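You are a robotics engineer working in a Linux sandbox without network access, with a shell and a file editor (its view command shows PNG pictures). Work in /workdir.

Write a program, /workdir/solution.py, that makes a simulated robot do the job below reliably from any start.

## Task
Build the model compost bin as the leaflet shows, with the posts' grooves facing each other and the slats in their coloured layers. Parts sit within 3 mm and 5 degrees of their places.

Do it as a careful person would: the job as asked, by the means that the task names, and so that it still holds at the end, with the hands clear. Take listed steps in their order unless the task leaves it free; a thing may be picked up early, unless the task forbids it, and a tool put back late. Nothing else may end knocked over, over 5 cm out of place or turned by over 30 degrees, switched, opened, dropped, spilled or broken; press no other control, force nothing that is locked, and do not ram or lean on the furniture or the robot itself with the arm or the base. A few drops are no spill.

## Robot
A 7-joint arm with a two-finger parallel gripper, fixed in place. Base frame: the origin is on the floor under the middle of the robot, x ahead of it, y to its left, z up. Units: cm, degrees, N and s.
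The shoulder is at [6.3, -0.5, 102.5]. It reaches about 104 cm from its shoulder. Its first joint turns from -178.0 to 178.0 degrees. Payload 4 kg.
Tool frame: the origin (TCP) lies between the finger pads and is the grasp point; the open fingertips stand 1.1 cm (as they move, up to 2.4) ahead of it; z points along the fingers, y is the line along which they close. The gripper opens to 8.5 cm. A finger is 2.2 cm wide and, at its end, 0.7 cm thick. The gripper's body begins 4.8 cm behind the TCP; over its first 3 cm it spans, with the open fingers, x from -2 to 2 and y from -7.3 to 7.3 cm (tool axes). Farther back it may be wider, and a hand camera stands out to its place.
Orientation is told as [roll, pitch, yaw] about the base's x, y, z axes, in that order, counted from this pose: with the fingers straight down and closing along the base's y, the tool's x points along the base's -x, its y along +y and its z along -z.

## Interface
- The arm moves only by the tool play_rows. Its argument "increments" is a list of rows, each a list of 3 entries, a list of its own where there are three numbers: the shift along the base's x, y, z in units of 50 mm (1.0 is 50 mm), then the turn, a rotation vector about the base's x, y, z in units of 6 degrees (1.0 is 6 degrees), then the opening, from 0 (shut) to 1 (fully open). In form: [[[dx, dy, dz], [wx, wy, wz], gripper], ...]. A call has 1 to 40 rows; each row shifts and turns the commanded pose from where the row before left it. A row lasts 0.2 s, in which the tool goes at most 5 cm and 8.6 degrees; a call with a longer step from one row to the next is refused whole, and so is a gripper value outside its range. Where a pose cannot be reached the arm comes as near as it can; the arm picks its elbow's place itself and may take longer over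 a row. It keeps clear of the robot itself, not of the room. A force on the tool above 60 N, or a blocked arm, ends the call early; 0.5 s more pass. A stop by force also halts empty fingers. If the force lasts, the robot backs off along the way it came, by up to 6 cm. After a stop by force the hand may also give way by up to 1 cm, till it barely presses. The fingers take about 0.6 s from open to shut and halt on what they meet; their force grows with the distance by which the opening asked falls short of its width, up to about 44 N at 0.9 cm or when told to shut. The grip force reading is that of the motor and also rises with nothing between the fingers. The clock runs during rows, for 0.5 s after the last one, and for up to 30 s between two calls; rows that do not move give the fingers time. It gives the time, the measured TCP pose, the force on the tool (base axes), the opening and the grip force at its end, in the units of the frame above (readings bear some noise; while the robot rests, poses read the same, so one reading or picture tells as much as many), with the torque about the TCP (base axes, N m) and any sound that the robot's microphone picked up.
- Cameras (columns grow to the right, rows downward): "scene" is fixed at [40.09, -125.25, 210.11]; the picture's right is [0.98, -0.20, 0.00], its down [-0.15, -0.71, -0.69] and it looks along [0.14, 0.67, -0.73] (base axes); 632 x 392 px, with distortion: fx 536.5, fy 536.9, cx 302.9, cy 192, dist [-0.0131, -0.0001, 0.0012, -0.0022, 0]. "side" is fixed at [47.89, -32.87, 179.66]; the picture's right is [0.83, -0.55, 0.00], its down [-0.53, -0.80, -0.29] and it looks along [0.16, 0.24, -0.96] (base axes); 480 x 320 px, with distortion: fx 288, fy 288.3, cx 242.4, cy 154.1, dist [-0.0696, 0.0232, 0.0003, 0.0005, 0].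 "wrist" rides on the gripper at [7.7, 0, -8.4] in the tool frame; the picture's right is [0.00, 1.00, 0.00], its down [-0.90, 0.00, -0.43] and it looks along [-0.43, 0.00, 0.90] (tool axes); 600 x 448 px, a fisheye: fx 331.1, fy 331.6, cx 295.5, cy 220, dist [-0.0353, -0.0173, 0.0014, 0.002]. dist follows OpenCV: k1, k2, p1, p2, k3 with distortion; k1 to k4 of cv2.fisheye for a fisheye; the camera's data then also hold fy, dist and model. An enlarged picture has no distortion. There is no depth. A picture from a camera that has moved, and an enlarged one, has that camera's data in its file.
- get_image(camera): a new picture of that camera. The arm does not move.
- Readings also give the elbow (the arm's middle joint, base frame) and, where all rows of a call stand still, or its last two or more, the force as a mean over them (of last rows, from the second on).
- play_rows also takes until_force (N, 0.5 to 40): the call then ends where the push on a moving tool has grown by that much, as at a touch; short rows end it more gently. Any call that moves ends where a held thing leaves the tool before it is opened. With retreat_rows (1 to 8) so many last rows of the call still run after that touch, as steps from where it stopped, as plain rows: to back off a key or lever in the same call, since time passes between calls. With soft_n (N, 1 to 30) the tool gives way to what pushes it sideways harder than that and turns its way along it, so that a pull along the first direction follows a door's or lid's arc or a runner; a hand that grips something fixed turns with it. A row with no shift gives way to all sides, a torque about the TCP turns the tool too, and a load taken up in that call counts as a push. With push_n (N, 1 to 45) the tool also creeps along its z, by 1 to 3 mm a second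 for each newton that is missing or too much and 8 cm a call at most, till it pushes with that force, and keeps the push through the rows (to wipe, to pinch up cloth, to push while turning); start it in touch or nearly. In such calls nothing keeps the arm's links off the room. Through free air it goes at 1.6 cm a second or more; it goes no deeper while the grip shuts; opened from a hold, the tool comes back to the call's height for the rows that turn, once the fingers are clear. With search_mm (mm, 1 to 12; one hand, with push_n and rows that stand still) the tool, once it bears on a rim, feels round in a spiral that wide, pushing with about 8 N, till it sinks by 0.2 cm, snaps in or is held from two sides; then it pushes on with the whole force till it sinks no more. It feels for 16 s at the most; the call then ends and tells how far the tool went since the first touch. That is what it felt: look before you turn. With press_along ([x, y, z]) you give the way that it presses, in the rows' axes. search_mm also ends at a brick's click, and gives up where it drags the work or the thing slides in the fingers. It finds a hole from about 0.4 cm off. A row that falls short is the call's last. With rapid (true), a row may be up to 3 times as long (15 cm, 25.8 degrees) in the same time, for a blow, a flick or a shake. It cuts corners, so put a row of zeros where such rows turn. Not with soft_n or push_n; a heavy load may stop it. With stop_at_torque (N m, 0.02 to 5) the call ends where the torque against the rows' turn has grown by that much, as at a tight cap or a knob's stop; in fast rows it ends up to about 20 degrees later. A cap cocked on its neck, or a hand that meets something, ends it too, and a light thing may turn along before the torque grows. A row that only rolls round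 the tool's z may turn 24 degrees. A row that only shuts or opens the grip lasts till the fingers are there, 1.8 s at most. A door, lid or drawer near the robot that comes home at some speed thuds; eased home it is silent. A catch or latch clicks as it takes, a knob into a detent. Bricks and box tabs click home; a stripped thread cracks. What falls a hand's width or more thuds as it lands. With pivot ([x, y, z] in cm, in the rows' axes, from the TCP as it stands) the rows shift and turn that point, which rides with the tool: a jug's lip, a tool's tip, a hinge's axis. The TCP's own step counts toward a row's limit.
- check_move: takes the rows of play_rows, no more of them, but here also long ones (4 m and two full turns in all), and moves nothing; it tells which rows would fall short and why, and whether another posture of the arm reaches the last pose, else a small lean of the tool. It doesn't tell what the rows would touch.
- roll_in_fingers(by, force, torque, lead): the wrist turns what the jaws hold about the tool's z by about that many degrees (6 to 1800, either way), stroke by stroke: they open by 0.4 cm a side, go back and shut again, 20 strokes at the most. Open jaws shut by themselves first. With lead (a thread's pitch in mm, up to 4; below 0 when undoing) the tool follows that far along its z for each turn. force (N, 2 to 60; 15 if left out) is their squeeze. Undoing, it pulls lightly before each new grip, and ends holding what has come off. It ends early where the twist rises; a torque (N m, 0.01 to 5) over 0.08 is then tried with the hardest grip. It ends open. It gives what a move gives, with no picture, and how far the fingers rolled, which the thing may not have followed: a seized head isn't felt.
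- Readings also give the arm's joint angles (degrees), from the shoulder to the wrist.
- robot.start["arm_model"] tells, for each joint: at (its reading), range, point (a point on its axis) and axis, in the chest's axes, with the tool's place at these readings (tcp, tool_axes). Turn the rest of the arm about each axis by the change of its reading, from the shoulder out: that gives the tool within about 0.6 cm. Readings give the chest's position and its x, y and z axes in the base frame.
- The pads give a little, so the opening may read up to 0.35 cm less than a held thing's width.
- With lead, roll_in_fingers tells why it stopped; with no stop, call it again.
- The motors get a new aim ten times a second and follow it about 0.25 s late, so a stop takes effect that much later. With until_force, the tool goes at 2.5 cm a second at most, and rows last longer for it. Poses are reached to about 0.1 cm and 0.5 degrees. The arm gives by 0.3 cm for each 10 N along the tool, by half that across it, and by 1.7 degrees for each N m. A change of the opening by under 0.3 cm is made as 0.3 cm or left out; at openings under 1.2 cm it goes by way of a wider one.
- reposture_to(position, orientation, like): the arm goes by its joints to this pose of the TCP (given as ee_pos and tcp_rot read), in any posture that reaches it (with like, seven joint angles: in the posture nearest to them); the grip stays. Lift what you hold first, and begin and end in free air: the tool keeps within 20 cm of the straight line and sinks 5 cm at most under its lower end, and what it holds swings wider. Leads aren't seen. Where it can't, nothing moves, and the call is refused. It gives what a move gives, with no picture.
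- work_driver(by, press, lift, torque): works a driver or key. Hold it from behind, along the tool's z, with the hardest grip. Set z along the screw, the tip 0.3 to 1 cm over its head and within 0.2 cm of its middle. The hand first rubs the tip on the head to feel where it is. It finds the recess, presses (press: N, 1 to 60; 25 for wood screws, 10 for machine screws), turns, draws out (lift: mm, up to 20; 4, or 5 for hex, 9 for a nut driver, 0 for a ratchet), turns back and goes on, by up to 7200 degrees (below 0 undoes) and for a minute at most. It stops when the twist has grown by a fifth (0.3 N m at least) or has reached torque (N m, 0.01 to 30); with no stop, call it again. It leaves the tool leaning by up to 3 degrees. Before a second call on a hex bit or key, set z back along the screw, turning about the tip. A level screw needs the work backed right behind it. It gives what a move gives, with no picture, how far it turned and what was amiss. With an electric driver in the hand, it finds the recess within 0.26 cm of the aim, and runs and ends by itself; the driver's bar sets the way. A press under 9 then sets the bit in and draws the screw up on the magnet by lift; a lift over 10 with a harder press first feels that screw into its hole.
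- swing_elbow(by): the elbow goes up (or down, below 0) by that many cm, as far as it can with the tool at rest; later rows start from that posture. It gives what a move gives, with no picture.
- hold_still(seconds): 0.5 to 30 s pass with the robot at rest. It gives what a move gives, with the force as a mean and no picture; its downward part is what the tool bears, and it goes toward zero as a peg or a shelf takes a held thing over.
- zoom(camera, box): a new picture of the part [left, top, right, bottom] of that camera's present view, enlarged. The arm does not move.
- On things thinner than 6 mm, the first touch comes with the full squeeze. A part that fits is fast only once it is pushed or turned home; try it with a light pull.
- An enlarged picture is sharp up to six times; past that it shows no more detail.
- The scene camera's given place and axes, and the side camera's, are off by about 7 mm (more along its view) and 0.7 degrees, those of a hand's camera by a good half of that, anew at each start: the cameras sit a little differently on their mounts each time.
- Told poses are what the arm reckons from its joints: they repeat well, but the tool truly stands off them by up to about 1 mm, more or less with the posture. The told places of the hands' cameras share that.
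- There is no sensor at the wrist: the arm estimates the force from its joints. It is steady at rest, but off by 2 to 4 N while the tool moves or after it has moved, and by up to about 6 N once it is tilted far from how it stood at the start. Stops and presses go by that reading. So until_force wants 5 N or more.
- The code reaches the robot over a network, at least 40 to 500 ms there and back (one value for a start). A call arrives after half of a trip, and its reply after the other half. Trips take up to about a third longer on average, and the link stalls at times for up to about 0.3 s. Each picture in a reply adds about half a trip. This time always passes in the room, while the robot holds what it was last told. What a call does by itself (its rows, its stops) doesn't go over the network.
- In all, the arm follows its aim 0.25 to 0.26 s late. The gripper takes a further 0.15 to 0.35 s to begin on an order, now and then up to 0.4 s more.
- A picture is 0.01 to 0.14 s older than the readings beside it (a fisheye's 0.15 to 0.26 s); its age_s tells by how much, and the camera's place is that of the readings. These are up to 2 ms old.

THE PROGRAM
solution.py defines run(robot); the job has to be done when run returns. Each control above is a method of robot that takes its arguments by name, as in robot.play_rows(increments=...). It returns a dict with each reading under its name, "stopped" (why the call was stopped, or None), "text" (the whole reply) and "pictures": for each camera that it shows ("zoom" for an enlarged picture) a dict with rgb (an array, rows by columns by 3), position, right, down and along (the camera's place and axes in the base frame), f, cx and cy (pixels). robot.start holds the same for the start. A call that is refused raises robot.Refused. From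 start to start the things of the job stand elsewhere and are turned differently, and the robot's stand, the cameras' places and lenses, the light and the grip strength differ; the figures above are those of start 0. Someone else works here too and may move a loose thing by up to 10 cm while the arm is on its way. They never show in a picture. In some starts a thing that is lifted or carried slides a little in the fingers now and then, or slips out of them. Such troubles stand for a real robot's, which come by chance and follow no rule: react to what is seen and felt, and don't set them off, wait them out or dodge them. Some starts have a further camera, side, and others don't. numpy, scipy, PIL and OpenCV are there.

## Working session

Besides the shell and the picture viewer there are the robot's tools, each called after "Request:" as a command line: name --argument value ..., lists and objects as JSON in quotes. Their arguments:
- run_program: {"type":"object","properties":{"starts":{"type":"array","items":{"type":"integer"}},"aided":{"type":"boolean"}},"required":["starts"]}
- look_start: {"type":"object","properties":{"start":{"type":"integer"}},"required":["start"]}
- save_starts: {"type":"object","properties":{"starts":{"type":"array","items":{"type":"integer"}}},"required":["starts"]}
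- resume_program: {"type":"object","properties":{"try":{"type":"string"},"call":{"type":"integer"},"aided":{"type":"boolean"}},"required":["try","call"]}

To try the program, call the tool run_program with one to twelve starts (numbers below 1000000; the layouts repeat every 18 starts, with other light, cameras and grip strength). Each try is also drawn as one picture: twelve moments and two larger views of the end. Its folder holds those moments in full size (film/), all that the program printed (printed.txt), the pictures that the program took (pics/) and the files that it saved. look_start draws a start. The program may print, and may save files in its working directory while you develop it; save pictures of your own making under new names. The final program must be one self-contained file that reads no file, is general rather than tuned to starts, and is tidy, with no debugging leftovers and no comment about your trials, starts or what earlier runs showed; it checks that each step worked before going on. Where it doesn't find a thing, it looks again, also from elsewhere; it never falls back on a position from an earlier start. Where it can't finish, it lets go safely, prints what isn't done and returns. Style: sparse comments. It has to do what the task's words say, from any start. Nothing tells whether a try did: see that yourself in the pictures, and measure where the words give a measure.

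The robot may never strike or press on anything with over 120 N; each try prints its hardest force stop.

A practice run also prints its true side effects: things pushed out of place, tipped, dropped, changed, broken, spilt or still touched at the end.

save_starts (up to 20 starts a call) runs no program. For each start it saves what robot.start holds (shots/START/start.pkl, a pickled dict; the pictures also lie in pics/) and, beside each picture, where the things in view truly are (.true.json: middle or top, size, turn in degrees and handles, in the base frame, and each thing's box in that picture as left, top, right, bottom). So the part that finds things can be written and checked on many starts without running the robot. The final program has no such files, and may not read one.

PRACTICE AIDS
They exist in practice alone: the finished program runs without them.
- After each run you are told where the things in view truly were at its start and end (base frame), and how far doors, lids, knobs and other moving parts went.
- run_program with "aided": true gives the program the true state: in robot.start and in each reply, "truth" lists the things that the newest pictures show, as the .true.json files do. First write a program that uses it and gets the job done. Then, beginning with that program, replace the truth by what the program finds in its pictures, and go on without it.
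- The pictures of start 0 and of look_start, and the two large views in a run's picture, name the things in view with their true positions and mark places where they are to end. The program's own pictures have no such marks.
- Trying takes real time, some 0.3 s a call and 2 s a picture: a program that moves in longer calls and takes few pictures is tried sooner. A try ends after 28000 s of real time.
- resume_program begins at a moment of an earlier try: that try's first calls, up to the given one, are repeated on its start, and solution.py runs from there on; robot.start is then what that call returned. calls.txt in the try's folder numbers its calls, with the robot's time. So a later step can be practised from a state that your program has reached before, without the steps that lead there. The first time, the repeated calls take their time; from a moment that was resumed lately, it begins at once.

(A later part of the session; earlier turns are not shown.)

```bash
cd /workdir && wc -l src/*.py && cat src/a_geom.py src/b_vision.py
```

```text
   289 src/a_geom.py
   193 src/b_vision.py
   158 src/c_detect.py
   162 src/d_arm.py
   228 src/e_plan.py
   506 src/f_scene.py
   463 src/g_job.py
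   184 src/z_dbg.py
  2183 total
"""Builds the model compost bin. Units: cm, degrees, N."""
import contextlib
import itertools
from collections import namedtuple

import cv2
import numpy as np
from scipy import ndimage, optimize, sparse
from scipy.sparse.csgraph import dijkstra
from scipy.spatial.transform import Rotation

norm, inv = np.linalg.norm, np.linalg.inv
UP = np.array([0.0, 0.0, 1.0])


# ---------------------------------------------------------------- geometry

def spin(vector):
    return cv2.Rodrigues(np.radians(np.array(vector, float)))[0]


def rx(angle):
    return spin([angle, 0, 0])


def ry(angle):
    return spin([0, angle, 0])


def rz(angle):
    return spin([0, 0, angle])


def pose(place=(0, 0, 0), axes=np.eye(3)):
    T = np.eye(4)
    T[:3, :3], T[:3, 3] = axes, place
    return T


def turned(axes):
    return pose(axes=axes)


def shifted(T, by):
    return pose(by) @ T


def raised(T, by):
    return shifted(T, by * UP)


def carry(T, points):
    return np.asarray(points, float) @ T[:3, :3].T + T[:3, 3]


def nudged(T, step):
    return T @ pose(step[:3], spin(step[3:]))


def difference(A, B):
    """Shift and rotation vector that lead from pose A to pose B, in the base's axes."""
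    return B[:3, 3] - A[:3, 3], Rotation.from_matrix(B[:3, :3] @ A[:3, :3].T).as_rotvec(degrees=True)


def nearest(poses, T):
    return min(poses, key=lambda S: norm(difference(S, T)[1]))


def between(A, B, share):
    shift, turn = difference(A, B)
    return pose(A[:3, 3] + share * shift, spin(share * turn) @ A[:3, :3])


def bearing(v):
    return np.degrees(np.arctan2(v[..., 1], v[..., 0]))


def slant(v):
    return np.degrees(np.arctan2(np.hypot(v[..., 0], v[..., 1]), v[..., 2]))


def unit(v):
    return v / norm(v, axis=-1, keepdims=True)


def block(x, y, z):
    low, high = np.array([x, y, z], float).T
    return pose((low + high) / 2), (high - low) / 2, False


def rod(radius, z):
    return pose([0, 0, (z[0] + z[1]) / 2]), np.array([radius, radius, (z[1] - z[0]) / 2]), True


def placed(T, solids, grow=0.0):
    return [(T @ S, half + grow, is_round) for S, half, is_round in solids]


class Solids:
    """A set of boxes and cylinders."""

    def __init__(self, solids):
        self.solids = list(solids)
        frames = np.array([s[0] for s in solids])
        self.axes, self.centre = frames[:, :3, :3], frames[:, None, :3, 3]
        self.half = np.array([s[1] for s in solids])[:, None]
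        self.round = np.array([s[2] for s in solids])

    def plus(self, solids):
        return Solids(self.solids + solids)

    def distances(self, points, which=slice(None)):
        q = np.abs((points - self.centre[which]) @ self.axes[which])
        r = self.round[which]
        q[r, :, 0] = np.hypot(q[r, :, 0], q[r, :, 1])
        q -= self.half[which]
        q[r, :, 1] = -np.inf
        return norm(np.maximum(q, 0), axis=2) + np.minimum(q.max(2), 0)

    def gap(self, points, enough=3.0):
        """Least distance of the points from the solids, up to `enough`."""
        extent = (np.abs(self.axes) * self.half).sum(2) + enough
        centre = self.centre[:, 0]
        points = points[points[:, 2] < (centre + extent)[:, 2].max()]
        if not len(points):
            return enough
        near = ((centre - extent < points.max(0)) & (centre + extent > points.min(0))).all(1)
        return min(enough, self.distances(points, near).min()) if near.any() else enough

    def hit(self, origins, ways):
        """How far along each way, in its own lengths, the first solid lies."""
        origins, ways = np.broadcast_arrays(origins, ways)
        if len(ways) > 3000:
            return np.concatenate([self.hit(origins[k:k + 3000], ways[k:k + 3000]) for k in range(0, len(ways), 3000)])
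        o, d = (origins - self.centre) @ self.axes, ways @ self.axes + 1e-12
        first, second = (-self.half - o) / d, (self.half - o) / d
        enter, leave = np.minimum(first, second), np.maximum(first, second)
        r = self.round
        a, b = (d[r, :, :2] ** 2).sum(2), (d[r, :, :2] * o[r, :, :2]).sum(2)
        root = b * b - a * ((o[r, :, :2] ** 2).sum(2) - self.half[r, :, 0] ** 2)
        root = np.where(root > 0, np.sqrt(np.abs(root)), -1.0)
        enter[r, :, 0], leave[r, :, 0] = (-b - root) / a, (-b + root) / a
        enter = np.maximum(enter.max(2), 0)
        return np.where(enter < leave.min(2), enter, np.inf).min(0)

    def hide(self, eye, points):
        return self.hit(eye, points - eye) < 1


def strokes(corners, piece, closed=True):
    """Short line segments along a polygon, leaving out its corners."""
    corners = np.array(corners, float)
    out = []
    for a, b in list(zip(corners, np.roll(corners, -1, 0)))[:None if closed else -1]:
        length = norm(b - a)
        rim = min(0.15, 0.12 * piece / length + 0.03 / length)
        p = a + np.linspace(rim, 1 - rim, max(1, round(length / piece)) + 1)[:, None] * (b - a)
        out.append(np.stack([p[:-1], p[1:]], 1))
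    return np.concatenate(out)


def rectangle(a, b, z, x=0.0, y=0.0):
    return [[x + a, y + b, z], [x - a, y + b, z], [x - a, y - b, z], [x + a, y - b, z]]


def ring(radius, z, n=24):
    a = np.arange(n + 1) * 2 * np.pi / n
    radius *= 1 + (np.pi / n) ** 2 / 3
    p = np.stack([radius * np.cos(a), radius * np.sin(a), np.full(n + 1, z)], 1)
    return np.stack([p[:-1], p[1:]], 1)


def skin(solids, spacing):
    """Points on the surfaces of solids."""
    out = []
    for S, half, is_round in solids:
        ticks = [np.linspace(-h, h, int(np.ceil(2 * h / spacing)) + 1) for h in half]
        if is_round:
            p = np.concatenate([ring(half[0], z, max(6, int(7 * half[0] / spacing)))[:, 0] for z in ticks[2]])
        else:
            p = np.array(list(itertools.product(*ticks)))
            p = p[(np.abs(p) > half - 1e-6).any(1)]
        out.append(carry(S, p))
    return np.concatenate(out)


def patches(solid, count=450):
    """Points on a solid, and their normals scaled by the area that each stands for."""
    S, half, is_round = solid
    cells = np.maximum(2, np.round(half * np.sqrt(count / 2 / (half @ np.roll(half, 1))))).astype(int)
    ticks = [((np.arange(n) + 0.5) / n * 2 - 1) * h for n, h in zip(cells, half)]
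    points, normals = [], []
    for axis, side in itertools.product(range(3), (-1, 1)):
        p = np.array(list(itertools.product(*[[side * half[k]] if k == axis else ticks[k] for k in range(3)])))
        normal = np.tile(side * np.eye(3)[axis], (len(p), 1))
        if is_round:
            p[:, :2] *= (np.abs(p[:, :2]).max(1) / (norm(p[:, :2], axis=1) + 1e-9))[:, None]
            normal = np.pi / 4 * (normal if axis == 2 else unit(p * [1, 1, 0]))
        points.append(carry(S, p))
        normals.append(normal * 4 * half.prod() / half[axis] / len(p))
    return np.concatenate(points), np.concatenate(normals)


class Shape:
    def __init__(self, solids, lines, core=None):
        self.solids, self.lines = solids, np.concatenate(lines)
        self.core = Solids(placed(np.eye(4), core or solids, -0.012))
        self.skin = skin(solids, 0.8)
        self.middle = (self.skin.min(0) + self.skin.max(0)) / 2
        self.points, self.normals = patches(solids[0])

    def facets(self, T, eye):
        """Surface points in pose T, and the area that each shows to an eye."""
        points = carry(T, self.points)
        return points, np.maximum(0, (self.normals @ T[:3, :3].T * unit(eye - points)).sum(1))

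    def edges(self, eye):
        """The edge segments that an eye (in the shape's frame) sees."""
        lines = [self.lines]
        for S, (radius, _, h), is_round in self.solids:
            if is_round and norm(eye[:2]) > radius:
                for side in (1, -1):
                    a = np.arctan2(eye[1], eye[0]) + side * np.arccos(radius / norm(eye[:2]))
                    p = S[:3, 3] + [radius * np.cos(a), radius * np.sin(a), 0]
                    lines.append(strokes([p - h * UP, p + h * UP], min(h, 1.1), False))
        lines = np.concatenate(lines)
        return lines[~self.core.hide(eye, lines.mean(1))]


class Plank(Shape):
    """A board on edge, with its long edges bevelled."""

    def __init__(self, length, thickness, height, bevel):
        a, b = length / 2 - 0.02, thickness / 2

        def long_edges(y, z):
            return [strokes([[-a, v, w], [a, v, w]], 1.2, False) for v in (-y, y) for w in (z, height - z)]

        ends = [strokes([[x, y, 0.2], [x, y, height - 0.2]], 1.0, False) for x in (-a, a) for y in (-b, b)]
        tips = [strokes([[x, 0.08 - b, z], [x, b - 0.08, z]], 0.11, False) for x in (-a, a) for z in (0.04, height - 0.04)]
        super().__init__([block((-length / 2, length / 2), (-b, b), (0, height))], long_edges(b, bevel) + ends + tips,
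                         [block((-a, a), (-b, b), (bevel, height - bevel))])
        self.outline = np.concatenate(long_edges(b - bevel, 0) + ends)
        self.body = self.core.plus(placed(np.eye(4), [block((-a, a), (bevel - b, b - bevel), (0, height))], -0.012))

    def edges(self, eye):
        """Seen on its face, only its outline shows well."""
        if abs(eye[1]) < abs(eye[2] - self.middle[2]):
            return super().edges(eye)
        return self.outline[np.isinf(self.body.hit(eye, self.outline.mean(1) - eye))]


# ---------------------------------------------------------------- the kit

TABLE = 74.0
BASE_H, SOCKET_DEPTH, PITCH, BOARD_H, SLOT_DEPTH = 2.2, 1.5, 7.0, 1.2, 0.8
POST_H, TUBE_H, SLAT_H, LID_H, COLLAR_H, LID_FOOT = 11.1, 14.5, 3.2, 0.8, 2.0, 0.4
DIAL_R, DIAL_H, STEM_R, STEM_L, REST_TILT, HOLDER_H = 1.8, 1.2, 0.22, 7.0, 14.0, 7.2
COLOURS = ('brown', 'green', 'yellow')
CORNERS = [(-1, -1), (1, -1), (1, 1), (-1, 1)]
POST_SECTION = [(1.2, 1.2), (0.35, 1.2), (0.35, 0.6), (-0.35, 0.6), (-0.35, 1.2), (-1.2, 1.2), (-1.2, -1.2),
                (1.2, -1.2), (1.2, -0.35), (0.6, -0.35), (0.6, 0.35), (1.2, 0.35)]


def post_edges():
    """The grooves are open at the top and end above the foot."""
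    lines = [strokes([[*p, POST_H] for p in POST_SECTION], 0.45), strokes(rectangle(1.2, 1.2, 0), 0.45)]
    lines += [strokes([[x, y, 0 if abs(x) == abs(y) else SOCKET_DEPTH], [x, y, POST_H]], 0.9, False) for x, y in POST_SECTION]
    return lines + [strokes([[*POST_SECTION[k], SOCKET_DEPTH] for k in ends], 0.25, False) for ends in ((1, 4), (8, 11))]


SHAPES = {
    'base': Shape([block((-10, 10), (-10, 10), (-BASE_H, 0))],
                  [strokes(rectangle(10, 10, 0), 2.0), ring(1.15, 0, 12)]
                  + [strokes(rectangle(1.25, 1.25, 0, PITCH * a, PITCH * b), 0.8) for a, b in CORNERS]),
    'post': Shape([block((-1.2, 1.2), (-1.2, 1.2), (0, POST_H))], post_edges()),
    'tube': Shape([rod(1.1, (0, TUBE_H))], [ring(1.1, 0), ring(1.1, TUBE_H), ring(0.55, TUBE_H, 12)]),
    'slat': Plank(12.7, 0.6, SLAT_H, 0.15),
    'lid': Shape([block((-8.7, 8.7), (-8.7, 8.7), (0, LID_H)), rod(2.2, (-LID_FOOT, LID_H + COLLAR_H))],
                 [strokes(rectangle(8.7, 8.7, z), 1.2) for z in (0, LID_H)]
                 + [ring(2.2, LID_H + 0.02), ring(2.2, LID_H + COLLAR_H), ring(1.2, LID_H + COLLAR_H)]),
    'thermometer': Shape([rod(DIAL_R, (0, DIAL_H)), rod(STEM_R, (0.6 - STEM_L, 0))],
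                         [ring(DIAL_R, 0), ring(DIAL_R, DIAL_H)]),
    'holder': Shape([rod(1.1, (0, HOLDER_H))], [ring(1.1, 0.02), ring(1.1, HOLDER_H), ring(0.32, HOLDER_H, 8)]),
    'socket': Shape([block((-1, 1), (-1, 1), (-1, -0.5))], [strokes(rectangle(1.27, 1.27, 0), 0.35)]),
    'hole': Shape([block((-0.5, 0.5), (-0.5, 0.5), (-1, -0.5))], [ring(1.15, 0)]),
    'slot': Shape([block((-6, 6), (-0.2, 0.2), (-1, -0.5))], [strokes(rectangle(6.46, 0.38, 0), 0.4)]),
}
SHAPES['rack'] = SHAPES['tray'] = Shape([block((-15, 15), (-15.2, 15.2), (-BOARD_H, 0))], [strokes(rectangle(15, 15.2, 0), 2.0)])


# ---------------------------------------------------------------- pictures and model fitting

class View:
    """One picture with its camera; `mount` corrects the told place of the camera."""

    def __init__(self, picture, mount, hand=(), white=None):
        self.rgb = picture['rgb']
        self.image = self.rgb.astype(np.float32)
        u, _, vt = np.linalg.svd(np.stack([picture[k] for k in ('right', 'down', 'along')], 1))
        self.told = pose(picture['position'], u @ vt)
        self.focal = np.array([picture['f'], picture.get('fy', picture['f'])])
        self.centre = np.array([picture['cx'], picture['cy']])
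        self.fisheye = picture['dist'] if picture.get('model') == 'fisheye' else None
        self.size = np.array(self.rgb.shape[1::-1])
        self.hand, self.white, self.tensor = list(hand), white, (None, None)
        self.remount(mount)

    def remount(self, mount):
        T = nudged(self.told, mount)
        self.axes, self.eye, self.plans = T[:3, :3], T[:3, 3], {}
        return self

    def project(self, points):
        q = (points - self.eye) @ self.axes
        if self.fisheye is None:
            return q[..., :2] / np.maximum(q[..., 2:], 1e-3) * self.focal + self.centre
        h = np.hypot(q[..., 0], q[..., 1]) + 1e-9
        t = np.minimum(np.arctan2(h, q[..., 2]), 1.5)
        t = t * np.polyval([*self.fisheye[::-1], 1], t * t)
        return q[..., :2] * (t / h)[..., None] * self.focal + self.centre

    def covers(self, uv, rim=3):
        inside = ((uv > rim) & (uv < self.size - 1 - rim)).all(-1)
        return inside if self.fisheye is None else inside & (norm((uv - self.centre) / self.focal, axis=-1) < 0.97)

    def scale(self, points):
        return self.focal[0] / norm(points - self.eye, axis=-1)

    def sample(self, image, uv):
        flat = uv.reshape(-1, uv.shape[-2], 2).astype(np.float32)
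        out = cv2.remap(image, flat, None, cv2.INTER_LINEAR, borderMode=cv2.BORDER_REPLICATE)
        return out.reshape(uv.shape[:-1] + image.shape[2:])

    def gradients(self, blur):
        """Colour structure tensor, scaled so that a step of one level gives one."""
        blur = max(1.0, round(2 * blur) / 2)
        if blur != self.tensor[0]:
            smooth = cv2.GaussianBlur(self.image, (0, 0), blur)
            gx, gy = (cv2.Sobel(smooth, cv2.CV_32F, *d, scale=blur * 2.5 / 8) for d in ((1, 0), (0, 1)))
            self.tensor = blur, np.stack([(gx * gx).mean(2), (gx * gy).mean(2), (gy * gy).mean(2)], 2)
        return self.tensor[1]

    def visible(self, shape, T, others):
        lines = shape.edges(carry(inv(T), self.eye))
        world = carry(T, lines)
        uv = self.project(world)
        keep = self.covers(uv).all(1) & (norm(uv[:, 1] - uv[:, 0], axis=1) > 1.5)
        return lines[keep & ~Solids(self.hand + list(others)).hide(self.eye, world.reshape(-1, 3)).reshape(-1, 2).any(1)]

    def match(self, lines, reach):
        """For each segment the picture edge near it: point, normal, contrast and weight."""
        uv = self.project(lines)
        along, middle = uv[:, 1] - uv[:, 0], uv.mean(1)
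        normal = unit(along)[:, ::-1] * [1, -1]
        step = np.maximum(0.6, reach * self.scale(lines.mean(1)) / 8)
        ticks = np.arange(-14, 15)
        grid = (uv[:, 0, None, None] + along[:, None, None] * np.linspace(0.05, 0.95, 9)[:, None, None]
                + (normal * step[:, None])[:, None, None] * ticks[:, None])
        profile = self.sample(self.image, grid).mean(1)
        slope = norm(ndimage.gaussian_filter1d(profile, 1.5, axis=1, order=1), axis=2) * 2.2
        peak = (slope[:, 1:-1] >= slope[:, :-2]) & (slope[:, 1:-1] > slope[:, 2:])
        merit = peak * np.sqrt(slope[:, 1:-1]) * np.maximum(0, 1 - (ticks[1:-1] / 10) ** 2)
        i, k = np.arange(len(lines)), merit.argmax(1) + 1
        a, b, c = slope[i, k - 1], slope[i, k], slope[i, k + 1]
        offset = (ticks[k] + 0.5 * (a - c) / np.minimum(a - 2 * b + c, -1e-6)) * step
        contrast = np.where(merit.max(1) > 0, b, 0)
        apart = middle[:, None] - middle[None]
        crowded = ((np.abs(normal @ normal.T) > 0.95) & (np.abs((apart * normal[:, None]).sum(2)) < 4)
                   & (np.abs((apart * unit(along)[:, None]).sum(2)) < 0.45 * norm(along, axis=1)[:, None])
                   & (norm(lines.mean(1)[:, None] - lines.mean(1), axis=2) > 0.25)).any(1)
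        weight = np.clip((contrast - 2) / 6, 0, 1) * np.where(crowded, 0.2, 1.0)
        return middle + normal * np.where(contrast > 0, offset, 0)[:, None], normal, contrast, weight

    def misfit(self, lines, matches):
        """Distances (cm) of segments from the edges that they were matched to."""
        point, normal = matches[:2]
        return ((self.project(lines).mean(1) - point) * normal).sum(1) / self.scale(lines.mean(1))


def descend(residual, x, sigma, weight, noise, rounds=4):
    """Robust least squares with a prior of the given spread around zero; spread 0 fixes a value."""
    free = np.flatnonzero(sigma)
    x = np.array(x, float)
    for _ in range(rounds):
        r = residual(x)
        J = np.stack([(residual(x + 1e-3 * np.eye(len(x))[k]) - r) / 1e-3 for k in free], 1)
        w = weight / (1 + (r / noise) ** 2) / (2 * noise) ** 2
        x[free] -= np.linalg.solve(J.T @ (J * w[:, None]) + np.diag(sigma[free] ** -2.0),
                                   J.T @ (w * r) + x[free] * sigma[free] ** -2.0)
    return x


def fit(views, shape, T, sigma, others=(), reach=0.3, frame=None):
    """Pose of a shape by its edges, and the share of its edges that the pictures confirm.

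    `sigma` is the spread of the guess T along and about the axes of `frame`."""
    frame = pose(carry(T, shape.middle)) if frame is None else frame
    rest, x, sigma = inv(frame) @ T, np.zeros(6), np.array(sigma, float)
    finest = 2.5 / max(v.scale(frame[:3, 3]) for v in views)
    for window in [max(finest, reach / 2 ** k) for k in range(5)]:
        T = nudged(frame, x) @ rest
        seen = [(v, lines) for v in views for lines in [v.visible(shape, T, others)] if len(lines)]
        if sum(len(lines) for _, lines in seen) < 8:
            return T, 0.0
        matches = [v.match(carry(T, lines), window) for v, lines in seen]

        def residual(y):
            S = nudged(frame, y) @ rest
            return np.concatenate([v.misfit(carry(S, lines), m) for (v, lines), m in zip(seen, matches)])

        x = descend(residual, x, sigma, np.concatenate([m[3] for m in matches]), window / 4)
    contrast = np.concatenate([m[2] for m in matches])
    close = np.abs(residual(x)) < np.concatenate([0.025 + 0.6 / v.scale(carry(T, l.mean(1))) for v, l in seen])
    return nudged(frame, x) @ rest, float(np.mean(close & (contrast > 3.5)))


def scan(views, shape, guesses, span, step, others=(), keep=3, plane=np.eye(3)[:2]):
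    """The best few poses among the guesses, each shifted over a grid in a plane, judged by edges."""
    ticks = np.arange(-round(span / step), round(span / step) + 1) * step
    shifts = np.array(list(itertools.product(ticks, ticks))) @ plane
    found = []
    for T in guesses:
        total, count = np.zeros(len(shifts)), 10
        for v in views:
            lines = carry(T, v.visible(shape, T, others))
            if not len(lines):
                continue
            lines = lines[::1 + len(lines) // 90]
            uv, middle = v.project(lines), lines.mean(1)
            ny, nx = (unit(uv[:, 1] - uv[:, 0]) * [-1, 1]).T
            tensor = v.sample(v.gradients(0.6 * step * v.scale(middle[0])), v.project(middle + shifts[:, None]))
            across = (tensor * np.stack([nx * nx, 2 * nx * ny, ny * ny], 1)).sum(2)
            energy = tensor[..., 0] + tensor[..., 2]
            total += ((2 * across - energy) / (energy + 60) * (energy / (energy + 1000) + 1) / 2).sum(1)
            count += len(lines)
        found.append((total.max() / count, shifted(T, shifts[total.argmax()])))
    return [T for _, T in sorted(found, key=lambda f: -f[0])[:keep]]


def fit_held(views, shape, T, sigma, pads):
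    """Pose of a held part: as it was taken, unless a slide along the pads fits clearly better."""
    firm = fit(views, shape, T, sigma * [0.3, 1, 0.2, 1, 0.1, 1], (), 0.15, pads)
    if firm[1] > 0.95:
        return firm
    guesses = [pads @ turned(ry(a)) @ inv(pads) @ T for a in np.arange(-18, 18.1, 1.5)]
    plane = pads[:3, [0, 2]].T
    sunk = [shifted(S, 2.4 * plane[1]) for S in guesses]
    guesses = [T] + [S for around, span in ((guesses, 0.5), (guesses, 1.4), (sunk, 1.2))
                     for S in scan(views, shape, around, span, span / 16, (), 3, plane)]

    def merit(found):
        return found[1] - 0.01 * norm(np.r_[difference(np.eye(4), inv(pads) @ found[0] @ inv(T) @ pads)] / sigma * [1, 0, 1, 0, 1, 0]) ** 2

    slid = max((fit(views, shape, S, sigma, (), 0.15, pads) for S in guesses), key=merit)
    log('     tight %.2f loose %.2f' % (firm[1], slid[1]), np.r_[difference(np.eye(4), inv(pads) @ slid[0] @ inv(T) @ pads)])  #DBG
    return slid if merit(slid) > firm[1] + 0.05 else firm


def calibrate(views, base, mount, others=()):
    """Error of the camera's mount and pose of the base, from pictures of the base."""
    shape = SHAPES['base']
    flat = [2, 2, 1, 0.2, 0.2, 5]
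    seen = []
    for v in views:
        guesses = [raised(base, h) @ turned(rz(a)) for a in range(-4, 5, 2) for h in (-2, -1, 0, 1, 2)]
        guesses = scan([v.remount(mount)], shape, guesses, 2.0, 0.15, others)
        T, share = max((fit([v], shape, S, [1, 1, 2, 2, 2, 3], others) for S in guesses), key=lambda f: f[1])
        if share > 0.6:
            lines = v.visible(shape, T, others)
            seen.append((v, lines, v.match(carry(T, lines), 0.1)))
    if len(seen) < 4:
        return None

    def residual(x):
        T = nudged(base, x[6:])
        return np.concatenate([v.remount(x[:6]).misfit(carry(T, lines), m) for v, lines, m in seen])

    x = np.r_[mount, np.zeros(6)]
    for noise in (1.0, 0.3, 0.1, 0.04):
        x = descend(residual, x, np.array([1.0] * 6 + flat), np.concatenate([m[3] for *_, m in seen]), noise)
    return x[:6], nudged(base, x[6:]), float(np.median(np.abs(residual(x))))
```

```bash
cd /workdir && cat src/e_plan.py src/d_arm.py
```

```text
# ---------------------------------------------------------------- grasps and paths

class Part:
    """A thing in pose T; `hints` are poses to try first if it gets lost."""

    def __init__(self, kind, T, colour=None):
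        self.kind, self.shape, self.T, self.colour, self.hints = kind, SHAPES[kind], T, colour, []
        self.name = '%s %s' % (colour, kind) if colour else kind
        self.material = colour or ('post' if kind == 'holder' else kind)

    def solids(self, grow=0.0):
        return placed(self.T, self.shape.solids, grow)

    @property
    def skin(self):
        return carry(self.T, self.shape.skin)

    @property
    def middle(self):
        return carry(self.T, self.shape.middle)

    @property
    def upright(self):
        return slant(self.T[:3, 2]) < 8


def backed(T, by):
    return shifted(T, -by * T[:3, 2])


def resting(shape, axes):
    """The pose with these axes that has the shape on the ground, its middle over the origin."""
    T = turned(axes) @ pose(-shape.middle)
    return raised(T, -carry(T, shape.skin)[:, 2].min())


def about_middle(kind, turns):
    middle = SHAPES[kind].middle
    return np.array([pose(middle, R) @ pose(-middle) for R in turns])


def yaws(n):
    return np.array([turned(rz(360 * k / n)) for k in range(n)])


# Turns that bring each part onto itself.
TWINS = {'post': yaws(1), 'tube': yaws(24), 'lid': yaws(4), 'thermometer': yaws(24),
         'slat': about_middle('slat', [rz(0), rz(180), rx(180), ry(180)])}
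FLIP = {kind: about_middle(kind, [rx(180)])[0] for kind in TWINS}
# Turns that change no more than where a post has its grooves.
POST_TURNS = np.r_[yaws(4), yaws(4) @ FLIP['post']]
# A tool pose in the frame of a part; the fields may be arrays.
Grasp = namedtuple('Grasp', 'G width cost')
PLAY, BACK_OFF = 1.4, 5.0


def family(width, headings, leans, contacts, frames=yaws(1)):
    """Grasps through contacts given as point, depth between the fingers and cost."""
    return [Grasp(F @ backed(pose(point, attitude(heading, lean)), fingertip(width) - depth), width, cost)
            for F in frames for heading in headings for lean in leans for point, depth, cost in contacts]


def grasps_of(kind):
    all_round = range(0, 360, 15)
    if kind in ('post', 'tube'):
        length, width, headings, step = (POST_H, 2.4, all_round[::6], 5) if kind == 'post' else (TUBE_H, 2.2, all_round, 10)
        grasps = family(width, headings, range(-120, 121, step), [
            ([0, 0, length - down], depth, 0.4 * (3 - depth) + 0.2 * (down - 1.5))
            for down in (1.5, 4.5) for depth in (3.0, 1.0, 0.3, -0.3)])
        if kind == 'post':
            grasps += family(width, headings, range(-70, 71, 5), [([0, 0, length - 1.5], 1.0, 6.0)], [FLIP[kind]])
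    elif kind == 'slat':
        grasps = family(0.6, (0, 180), range(-65, 66, 5), [
            ([x, 0, SLAT_H - down], 1.0, (x / 2.5) ** 2 + cost)
            for x in np.arange(-4, 4.1, 0.5) for down, cost in ((0.8, 0), (0.5, 0.3), (0.2, 0.6), (-0.25, 8))], TWINS[kind][::2])
        for lean in range(-70, 71, 5):
            grasps += family(SLAT_H, (0, 180), [lean], [
                ([x, 0, 1.1 * abs(np.sin(np.radians(lean))) - reach], 0.0, (x / 4) ** 2 + 1.5 - reach)
                for x in range(-4, 5, 2) for reach in (0.15, 0.7, 1.4)], TWINS[kind][::2] @ pose(SLAT_H / 2 * UP, rx(90)))
    elif kind == 'lid':
        grasps = family(4.4, all_round, range(-20, 21, 5), [([0, 0, LID_H + up], 1.0, up - 1.3) for up in (1.35, 1.55, 1.75)])
    else:
        stem_in_view = [*range(-48, 7, 6), *range(72, 121, 6)]
        grasps = family(2 * DIAL_R, all_round, stem_in_view, [([0, 0, z], 1.0, 2 * z - 1.2) for z in (0.6, 1.0, 1.3)])
        grasps += family(2 * STEM_R, all_round, range(82, 181, 7), [
            ([0, 0, z], depth, 2 + 4 * (1 - depth) ** 2) for z in (-1.7, -2.4, -3.5, -4.7, -5.9) for depth in (0.0, 0.3, 0.8)])
    return Grasp(*map(np.array, zip(*grasps)))


GRASPS = {kind: grasps_of(kind) for kind in TWINS}


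def effort(T, rise):
    """Cost of working in these tool poses and above them; the camera sees worse from below."""
    lean = 180 - slant(T[..., :3, 2])
    cost = (lean / 35) ** 2 * np.where(T[..., 2, 0] > -0.02, 1, 2.5) + 4 * np.log1p((T[..., 2, 1] / 0.3) ** 2)
    able = lean < 75
    cost[able] += strain(T[able]) + 0.5 * strain(raised(T[able], rise))
    return np.where(able, cost, np.inf)


def cramped(world, poses, width):
    gap = 0.6
    for T in poses:
        gap = world.gap(carry(T, hand_skin(width)), gap)
        if gap < 0.12:
            return np.inf
    return 3 * ((0.6 - gap) / 0.45) ** 2


def best_transfer(T, lift, grasps, goals, extras, drop, pick_world, place_world, bound):
    """Cost, grasp and goal's index of the cheapest way for a part from T to a goal. With T None it is already held."""
    costs = grasps.cost + (0 if T is None else effort(T @ grasps.G, lift))
    usable = np.flatnonzero(costs < bound)
    costs = costs[usable] + [effort(goal @ grasps.G[usable], drop + 1.5) + extra for goal, extra in zip(goals, extras)]
    best, picks, tried = None, {}, 0
    for option in np.argsort(costs, None):
        cost, index, k = costs.flat[option], option // len(usable), usable[option % len(usable)]
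        if cost >= bound or tried > 1500:
            break
        G, width = grasps.G[k], grasps.width[k]
        if k not in picks:
            picks[k] = 0 if T is None else cramped(
                pick_world, [backed(T @ G, d) for d in (0, 1, 2.5, BACK_OFF)] + [raised(T @ G, lift)], width + PLAY)
        cost += picks[k]
        if cost < bound:
            tried += 1
            cost += cramped(place_world, [raised(goals[index] @ G, h) for h in np.linspace(0, drop + 1, 5)], width + 0.8)
        if cost < bound:
            bound, best = cost, (cost, Grasp(G, width, 0.0), index)
    return best


def lifted(T, height):
    """The pose at a greater height, drawn towards the robot if it would be out of reach."""
    T = raised(T, max(0.0, height - T[2, 3]))
    inward = unit((SHOULDER - T[:3, 3]) * [1, 1, 0])
    return next((S for d in range(0, 16) for S in [shifted(T, d * inward)] if strain(S) < np.inf), None)


def line(*poses):
    out = []
    for A, B in zip(poses, poses[1:]):
        shift, turn = difference(A, B)
        out += [between(A, B, s) for s in np.linspace(0, 1, int(max(norm(shift) / 1.5, norm(turn) / 4.5)) + 2)[1:]]
    return out


def clear(path, body, world, margin):
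    return all(world.gap(carry(T, body), 2.0) >= margin for T in path)


def hop(start, goal, body, world, margin):
    """A direct way to a pose nearby."""
    shift, turn = difference(start, goal)
    if norm(shift[:2]) < 9 and norm(turn) < 35:
        for path in ([goal], [raised(start, max(0, shift[2])), raised(goal, max(0, -shift[2])), goal]):
            if clear(line(start, *path), body, world, margin) and strain(np.array(path)).max() < np.inf:
                return path
    return None


def high_route(start, goal, body, world, margin, ceiling):
    """Poses that lead the body (points in the tool's frame) over everything."""
    for extra in (0, 3, 6, 10):
        a, b = (lifted(T, ceiling + extra + T[2, 3] - carry(T, body)[:, 2].min()) for T in (start, goal))
        if a is None or b is None:
            continue
        qa, qb = joints_for(a), joints_for(b)
        n = int(max(norm(a[:3, 3] - b[:3, 3]) / 3.3, np.abs(qb - qa).max() / 5.5, norm(difference(a, b)[1]) / 6)) + 1
        swing = [tool_for(q) for q in np.linspace(qa, qb, n + 1)]
        if clear(swing, body, world, 1.5) and clear(line(start, a) + line(b, goal), body, world, margin):
            return swing + [goal]
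    return None


def cheapest_walk(cost, height, ends):
    """Lattice nodes (turn, x, y) of the cheapest way between two of them."""
    cost[:, [0, -1]] = cost[:, :, [0, -1]] = np.inf
    strides = np.array(cost.strides) // cost.itemsize
    steps = np.array([(1, 0, 0), (0, 1, 0), (0, 0, 1), (0, 1, 1), (0, 1, -1)])
    a = np.flatnonzero(cost < np.inf)[:, None].repeat(len(steps), 1)
    b = np.minimum(a + steps @ strides, cost.size - 1)
    weight = (norm(steps, axis=1) + np.abs(height.flat[a] - height.flat[b])) * (cost.flat[a] + cost.flat[b])
    edge = weight < np.inf
    first, last = ends @ strides
    onward = dijkstra(sparse.csr_matrix((weight[edge], (a[edge], b[edge])), (cost.size,) * 2), False, last, True)[1]
    walk = [first]
    while onward[walk[-1]] >= 0:
        walk.append(onward[walk[-1]])
    return np.unravel_index(walk, cost.shape) if walk[-1] == last else None


def low_route(start, goal, body, world, margin, load, hazard):
    """Poses that keep a load close over what it passes, and away from bad places to fall."""
    qa, qb = joints_for(start), joints_for(goal)
    if np.isnan(qa + qb).any():
        return None
    n = int(max(np.abs(qb - qa)[4:].max(), norm(difference(start, goal)[1])) / 12) + 1
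    ground = GROUND[::round(1 / CELL), ::round(1 / CELL)]
    origins = ground.reshape(-1, 3) + 200 * UP
    relief = 200 - Solids(placed(np.eye(4), world.solids, 1.8)).hit(origins, -UP).reshape(ground.shape[:2])
    ends = np.round([T[:2, 3] - ground[0, 0, :2] for T in (start, goal)]).astype(int)
    corner = np.maximum(ends.min(0) - 22, 0)
    xs, ys = (np.arange(a, b) for a, b in zip(corner, np.minimum(ends.max(0) + 23, relief.shape)))
    heights, costs = [], []
    for q in np.linspace(qa, qb, n + 1):
        R = tool_for(q)[:3, :3]
        points = body @ R.T
        points = points[np.argsort(points[:, 2])]
        cells, lowest = np.unique(np.round(points[:, :2]).astype(int), axis=0, return_index=True)
        heights.append(np.max([relief.take(xs + x, 0, mode='clip').take(ys + y, 1, mode='clip') - z
                               for (x, y), z in zip(cells, points[lowest, 2])], 0))
        T = np.tile(turned(R), (len(xs), len(ys), 1, 1))
        T[..., :3, 3] = ground[np.ix_(xs, ys)] + heights[-1][..., None] * UP
        fall = heights[-1] + (load @ R[2]).min() - TABLE
        costs.append(1 + (fall / 5) ** 2 + hazard(T[..., :3, 3] + R @ load.mean(0)) + strain(T))
    walk = cheapest_walk(np.array(costs), np.array(heights), np.c_[[0, n], ends - corner])
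    if walk is None:
        return None
    turn, x, y = ndimage.gaussian_filter1d(np.array(walk, float), 1.5, mode='nearest')
    z = ndimage.maximum_filter1d(np.array(heights)[walk], 5)
    places = np.c_[x, y, z] + [*corner + ground[0, 0, :2], 0]
    path = [pose(p, tool_for(qa + (qb - qa) * k / n)[:3, :3]) for p, k in zip(places[1:-1:2], turn[1:-1:2])]
    path = [raised(start, max(0, z[0] - start[2, 3])), *path, raised(goal, max(0, z[-1] - goal[2, 3])), goal]
    return path if clear(line(start, *path), body, world, min(margin, 0.7)) else None


# ---------------------------------------------------------------- the arm

SHOULDER = np.array([6.0, 0.0, 102.48])
UPPER_ARM, FOREARM, HAND_LENGTH, FULL_OPENING = 42.07, 31.44, 30.95, 8.5
FINGERS_DOWN = np.diag([-1.0, 1.0, -1.0])


class Trouble(Exception):
    """A step did not go as planned."""


def attitude(heading, lean=0.0):
    """Tool axes with the camera's side towards `heading` and the fingers leaning that way."""
    return rz(heading + 180) @ FINGERS_DOWN @ ry(lean)


def joints_for(T):
    """Joint angles with the elbow straight above the arm; NaN for poses out of range."""
    def corner(a, b, opposite):
        return np.degrees(np.arccos(np.clip((a * a + b * b - opposite ** 2) / (2 * a * b), -1, 1)))

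    w = T[..., :3, 3] - HAND_LENGTH * T[..., :3, 2] - SHOULDER
    d, outward = norm(w, axis=-1), unit(w * [1, 1, 0])
    j2, j4 = slant(w) - corner(d, UPPER_ARM, FOREARM), 180 - corner(UPPER_ARM, FOREARM, d)
    pitch = np.radians(j2 + j4)[..., None]
    fore, across = np.sin(pitch) * outward + np.cos(pitch) * UP, np.cross(UP, outward)
    M = np.stack([np.cross(across, fore), across, fore], -2) @ T[..., :3, :3] * [-1, -1, 1]
    j5, j6, j7 = -bearing(M[..., 2]), slant(M[..., 2]), -bearing(M[..., 2, :] * [-1, 1, 0])
    valid = (36 < d) & (d < 73) & (w[..., 0] > 10) & (np.abs(j5) < 90) & (15 < j6) & (j6 < 113) & (np.abs(j7) < 168)
    return np.where(valid[..., None], np.stack([bearing(w), j2, 0 * d, j4, j5, j6, j7], -1), np.nan)


def tool_for(q):
    fore = rz(q[0]) @ ry(q[1] + q[3])
    R = fore @ rz(-q[4]) @ ry(q[5]) @ rz(180 - q[6])
    return pose(SHOULDER + UPPER_ARM * (rz(q[0]) @ ry(q[1]))[:, 2] + FOREARM * fore[:, 2] + HAND_LENGTH * R[:, 2], R)


def strain(T):
    """Cost of poses near the ends of the arm's range, infinite beyond them."""
    elbow, wrist, roll = np.moveaxis(joints_for(T)[..., [3, 5, 6]], -1, 0)
    excess = (32 - elbow) / 14, (np.abs(roll) - 140) / 25, (wrist - 100) / 10, (35 - wrist) / 15
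    return np.where(np.isnan(elbow), np.inf, (np.maximum(0, excess) ** 2).sum(0))


def fingertip(width):
    return np.sqrt(5.715 ** 2 - (width / 2 - 0.55) ** 2) - 3.29


def link(a, b, radius, half_x):
    a, b = np.array([0, *a]), np.array([0, *b])
    return pose((a + b) / 2, rx(bearing((b - a)[1:]))), np.array([half_x, norm(b - a) / 2 + 0.6 * radius, radius]), False


def hand_solids(width):
    y, z, k = width / 2, fingertip(width), width / FULL_OPENING
    knuckle = (5.6 + 1.0 * k, -6.5 - 2.0 * k)
    finger = [block((-1.1, 1.1), (y, y + 0.75), (z - 1.3, z)), block((-1.1, 1.1), (y, y + 1.4), (z - 4.0, z - 1.3)),
              link((y + 0.8, z - 4.7), (y + 2.5, z - 5.1), 0.75, 1.4), link((y + 2.5, z - 5.1), knuckle, 0.75, 1.35),
              link((1.3, -8.4), (y + 0.7, z - 5.3), 0.6, 1.95), link((3.0, -9.0), knuckle, 0.75, 1.35)]
    body = [block((-3.1, 3.1), (-4.2, 4.2), (-10.2, -7.8)), block((-5.35, -3), (-1.65, 1.65), (-12.1, -8.4)),
            rod(3.75, (-14.2, -10.2)), rod(4.7, (-31, -14.2)), block((3.3, 7.7), (-4.5, 4.5), (-16.3, -14.2))]
    return finger + placed(turned(rz(180)), finger) + body


# The camera itself, and the space between the knuckles that it sees through.
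SEE_THROUGH = [(pose([8.2, 0, -9.95], ry(-25.5)), np.array([1.3, 1.6, 1.3]), False), block((-2, 2), (-2.3, 2.3), (-7.8, -4.8))]
HAND_SKINS = {}


def hand_skin(width):
    key = round(width, 1)
    if key not in HAND_SKINS:
        solids = hand_solids(key) + SEE_THROUGH
        HAND_SKINS[key] = np.concatenate([skin([s], 0.7 if s[0][2, 3] > -7.5 else 1.5) for s in solids])
    return HAND_SKINS[key]


class Arm:
    """Moves the tool; `aim` is the commanded pose and `tool` the measured one."""

    def __init__(self, robot):
        self.robot = robot
        self.opening, self.loaded = FULL_OPENING, False
        self.read(robot.start)
        self.aim = self.tool

    def read(self, reply):
        R = Rotation.from_euler('xyz', reply['tcp_rot'], degrees=True).as_matrix()
        self.tool = pose(reply['ee_pos'], R @ FINGERS_DOWN)
        self.width, self.force = reply['grip_width'], np.array(reply['force'])
        self.joints, self.stopped = np.array(reply['joint angles']), reply['stopped']
        self.reply = reply  #DBG

    def check_hold(self):
        if self.loaded and (self.width < 0.1 or 'left the tool' in (self.stopped or '')):
            self.aim = self.tool
            raise Trouble('a part slipped out of the fingers')

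    def follow(self, path, pace=4.0, **options):
        """Goes through the poses at `pace` cm a row; returns False if something stopped it."""
        rows, grip = [], self.opening / FULL_OPENING
        for A, B in zip([self.aim] + path, path + path[-1:] * 2):
            shift, turn = difference(A, B)
            n = int(max(norm(shift) / pace, norm(turn) / np.clip(3 * pace, 3.6, 8))) + 1
            rows += [[(shift / n / 5).tolist(), (turn / n / 6).tolist(), grip]] * n
        rows.append([[0, 0, 0], [0, 0, 0], grip])
        for k in range(0, len(rows), 40):
            self.read(self.robot.play_rows(increments=rows[k:k + 40], **options))
            note_reply(self.reply)  #DBG
            self.check_hold()
            if self.stopped:
                self.aim = self.tool
                return False
        self.aim = path[-1]
        return True

    def move(self, *path, pace=4.0):
        """A move through free air."""
        for _ in range(3):
            if not self.follow(list(path), pace):
                raise Trouble('the arm was stopped: %s' % self.stopped)
            shift, turn = difference(self.aim, self.tool)
            if norm(shift) < 0.16 and norm(turn) < 0.8:
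                return
            log('   off', shift, turn, self.joints)  #DBG
            self.aim, path = self.tool, path[-1:]
        if norm(shift) > 0.5 or norm(turn) > 2:
            raise Trouble('the arm fell short of its goal')

    def settle(self, goal, points, tolerance):
        """Moves end a little off, by chance: steps aside and back till the points are over their marks."""
        wanted = carry(goal, points)
        for k in range(20):
            miss, limit = (carry(self.tool, points) - wanted) * [1, 1, 0], tolerance * (1 + k / 15)
            if norm(miss, axis=1).max() < limit:
                break
            if norm(miss - miss.mean(0), axis=1).max() > 0.7 * limit:
                aim = pose(self.aim[:3, 3], rz(0.3 * difference(self.tool, goal)[1][2]) @ self.aim[:3, :3])
                aside = pose(aim[:3, 3], rz((2.4 + k % 3 * 0.4) * (-1) ** k) @ aim[:3, :3])
            else:
                aim = shifted(self.aim, -0.4 * miss.mean(0))
                aside = shifted(aim, rz(137 * k) @ [0.5, 0, 0])
            if not self.follow([aside, aside, aim]):
                raise Trouble('the arm was stopped: %s' % self.stopped)
        log('   settled', k, '%.3f' % norm(miss, axis=1).max())  #DBG

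    def set_opening(self, opening):
        self.opening, self.loaded = float(np.clip(opening, 0, FULL_OPENING)), False
        self.follow([self.aim] * 2)

    def raise_elbow(self):
        if abs(self.joints[2]) > 28:
            log('   elbow', self.joints)  #DBG
            self.read(self.robot.swing_elbow(by=30))

    def reposture(self, T):
        angles = Rotation.from_matrix(T[:3, :3] @ FINGERS_DOWN).as_euler('xyz', degrees=True)
        self.read(self.robot.reposture_to(position=T[:3, 3].tolist(), orientation=angles.tolist(), like=joints_for(T).tolist()))
        self.aim = self.tool
```

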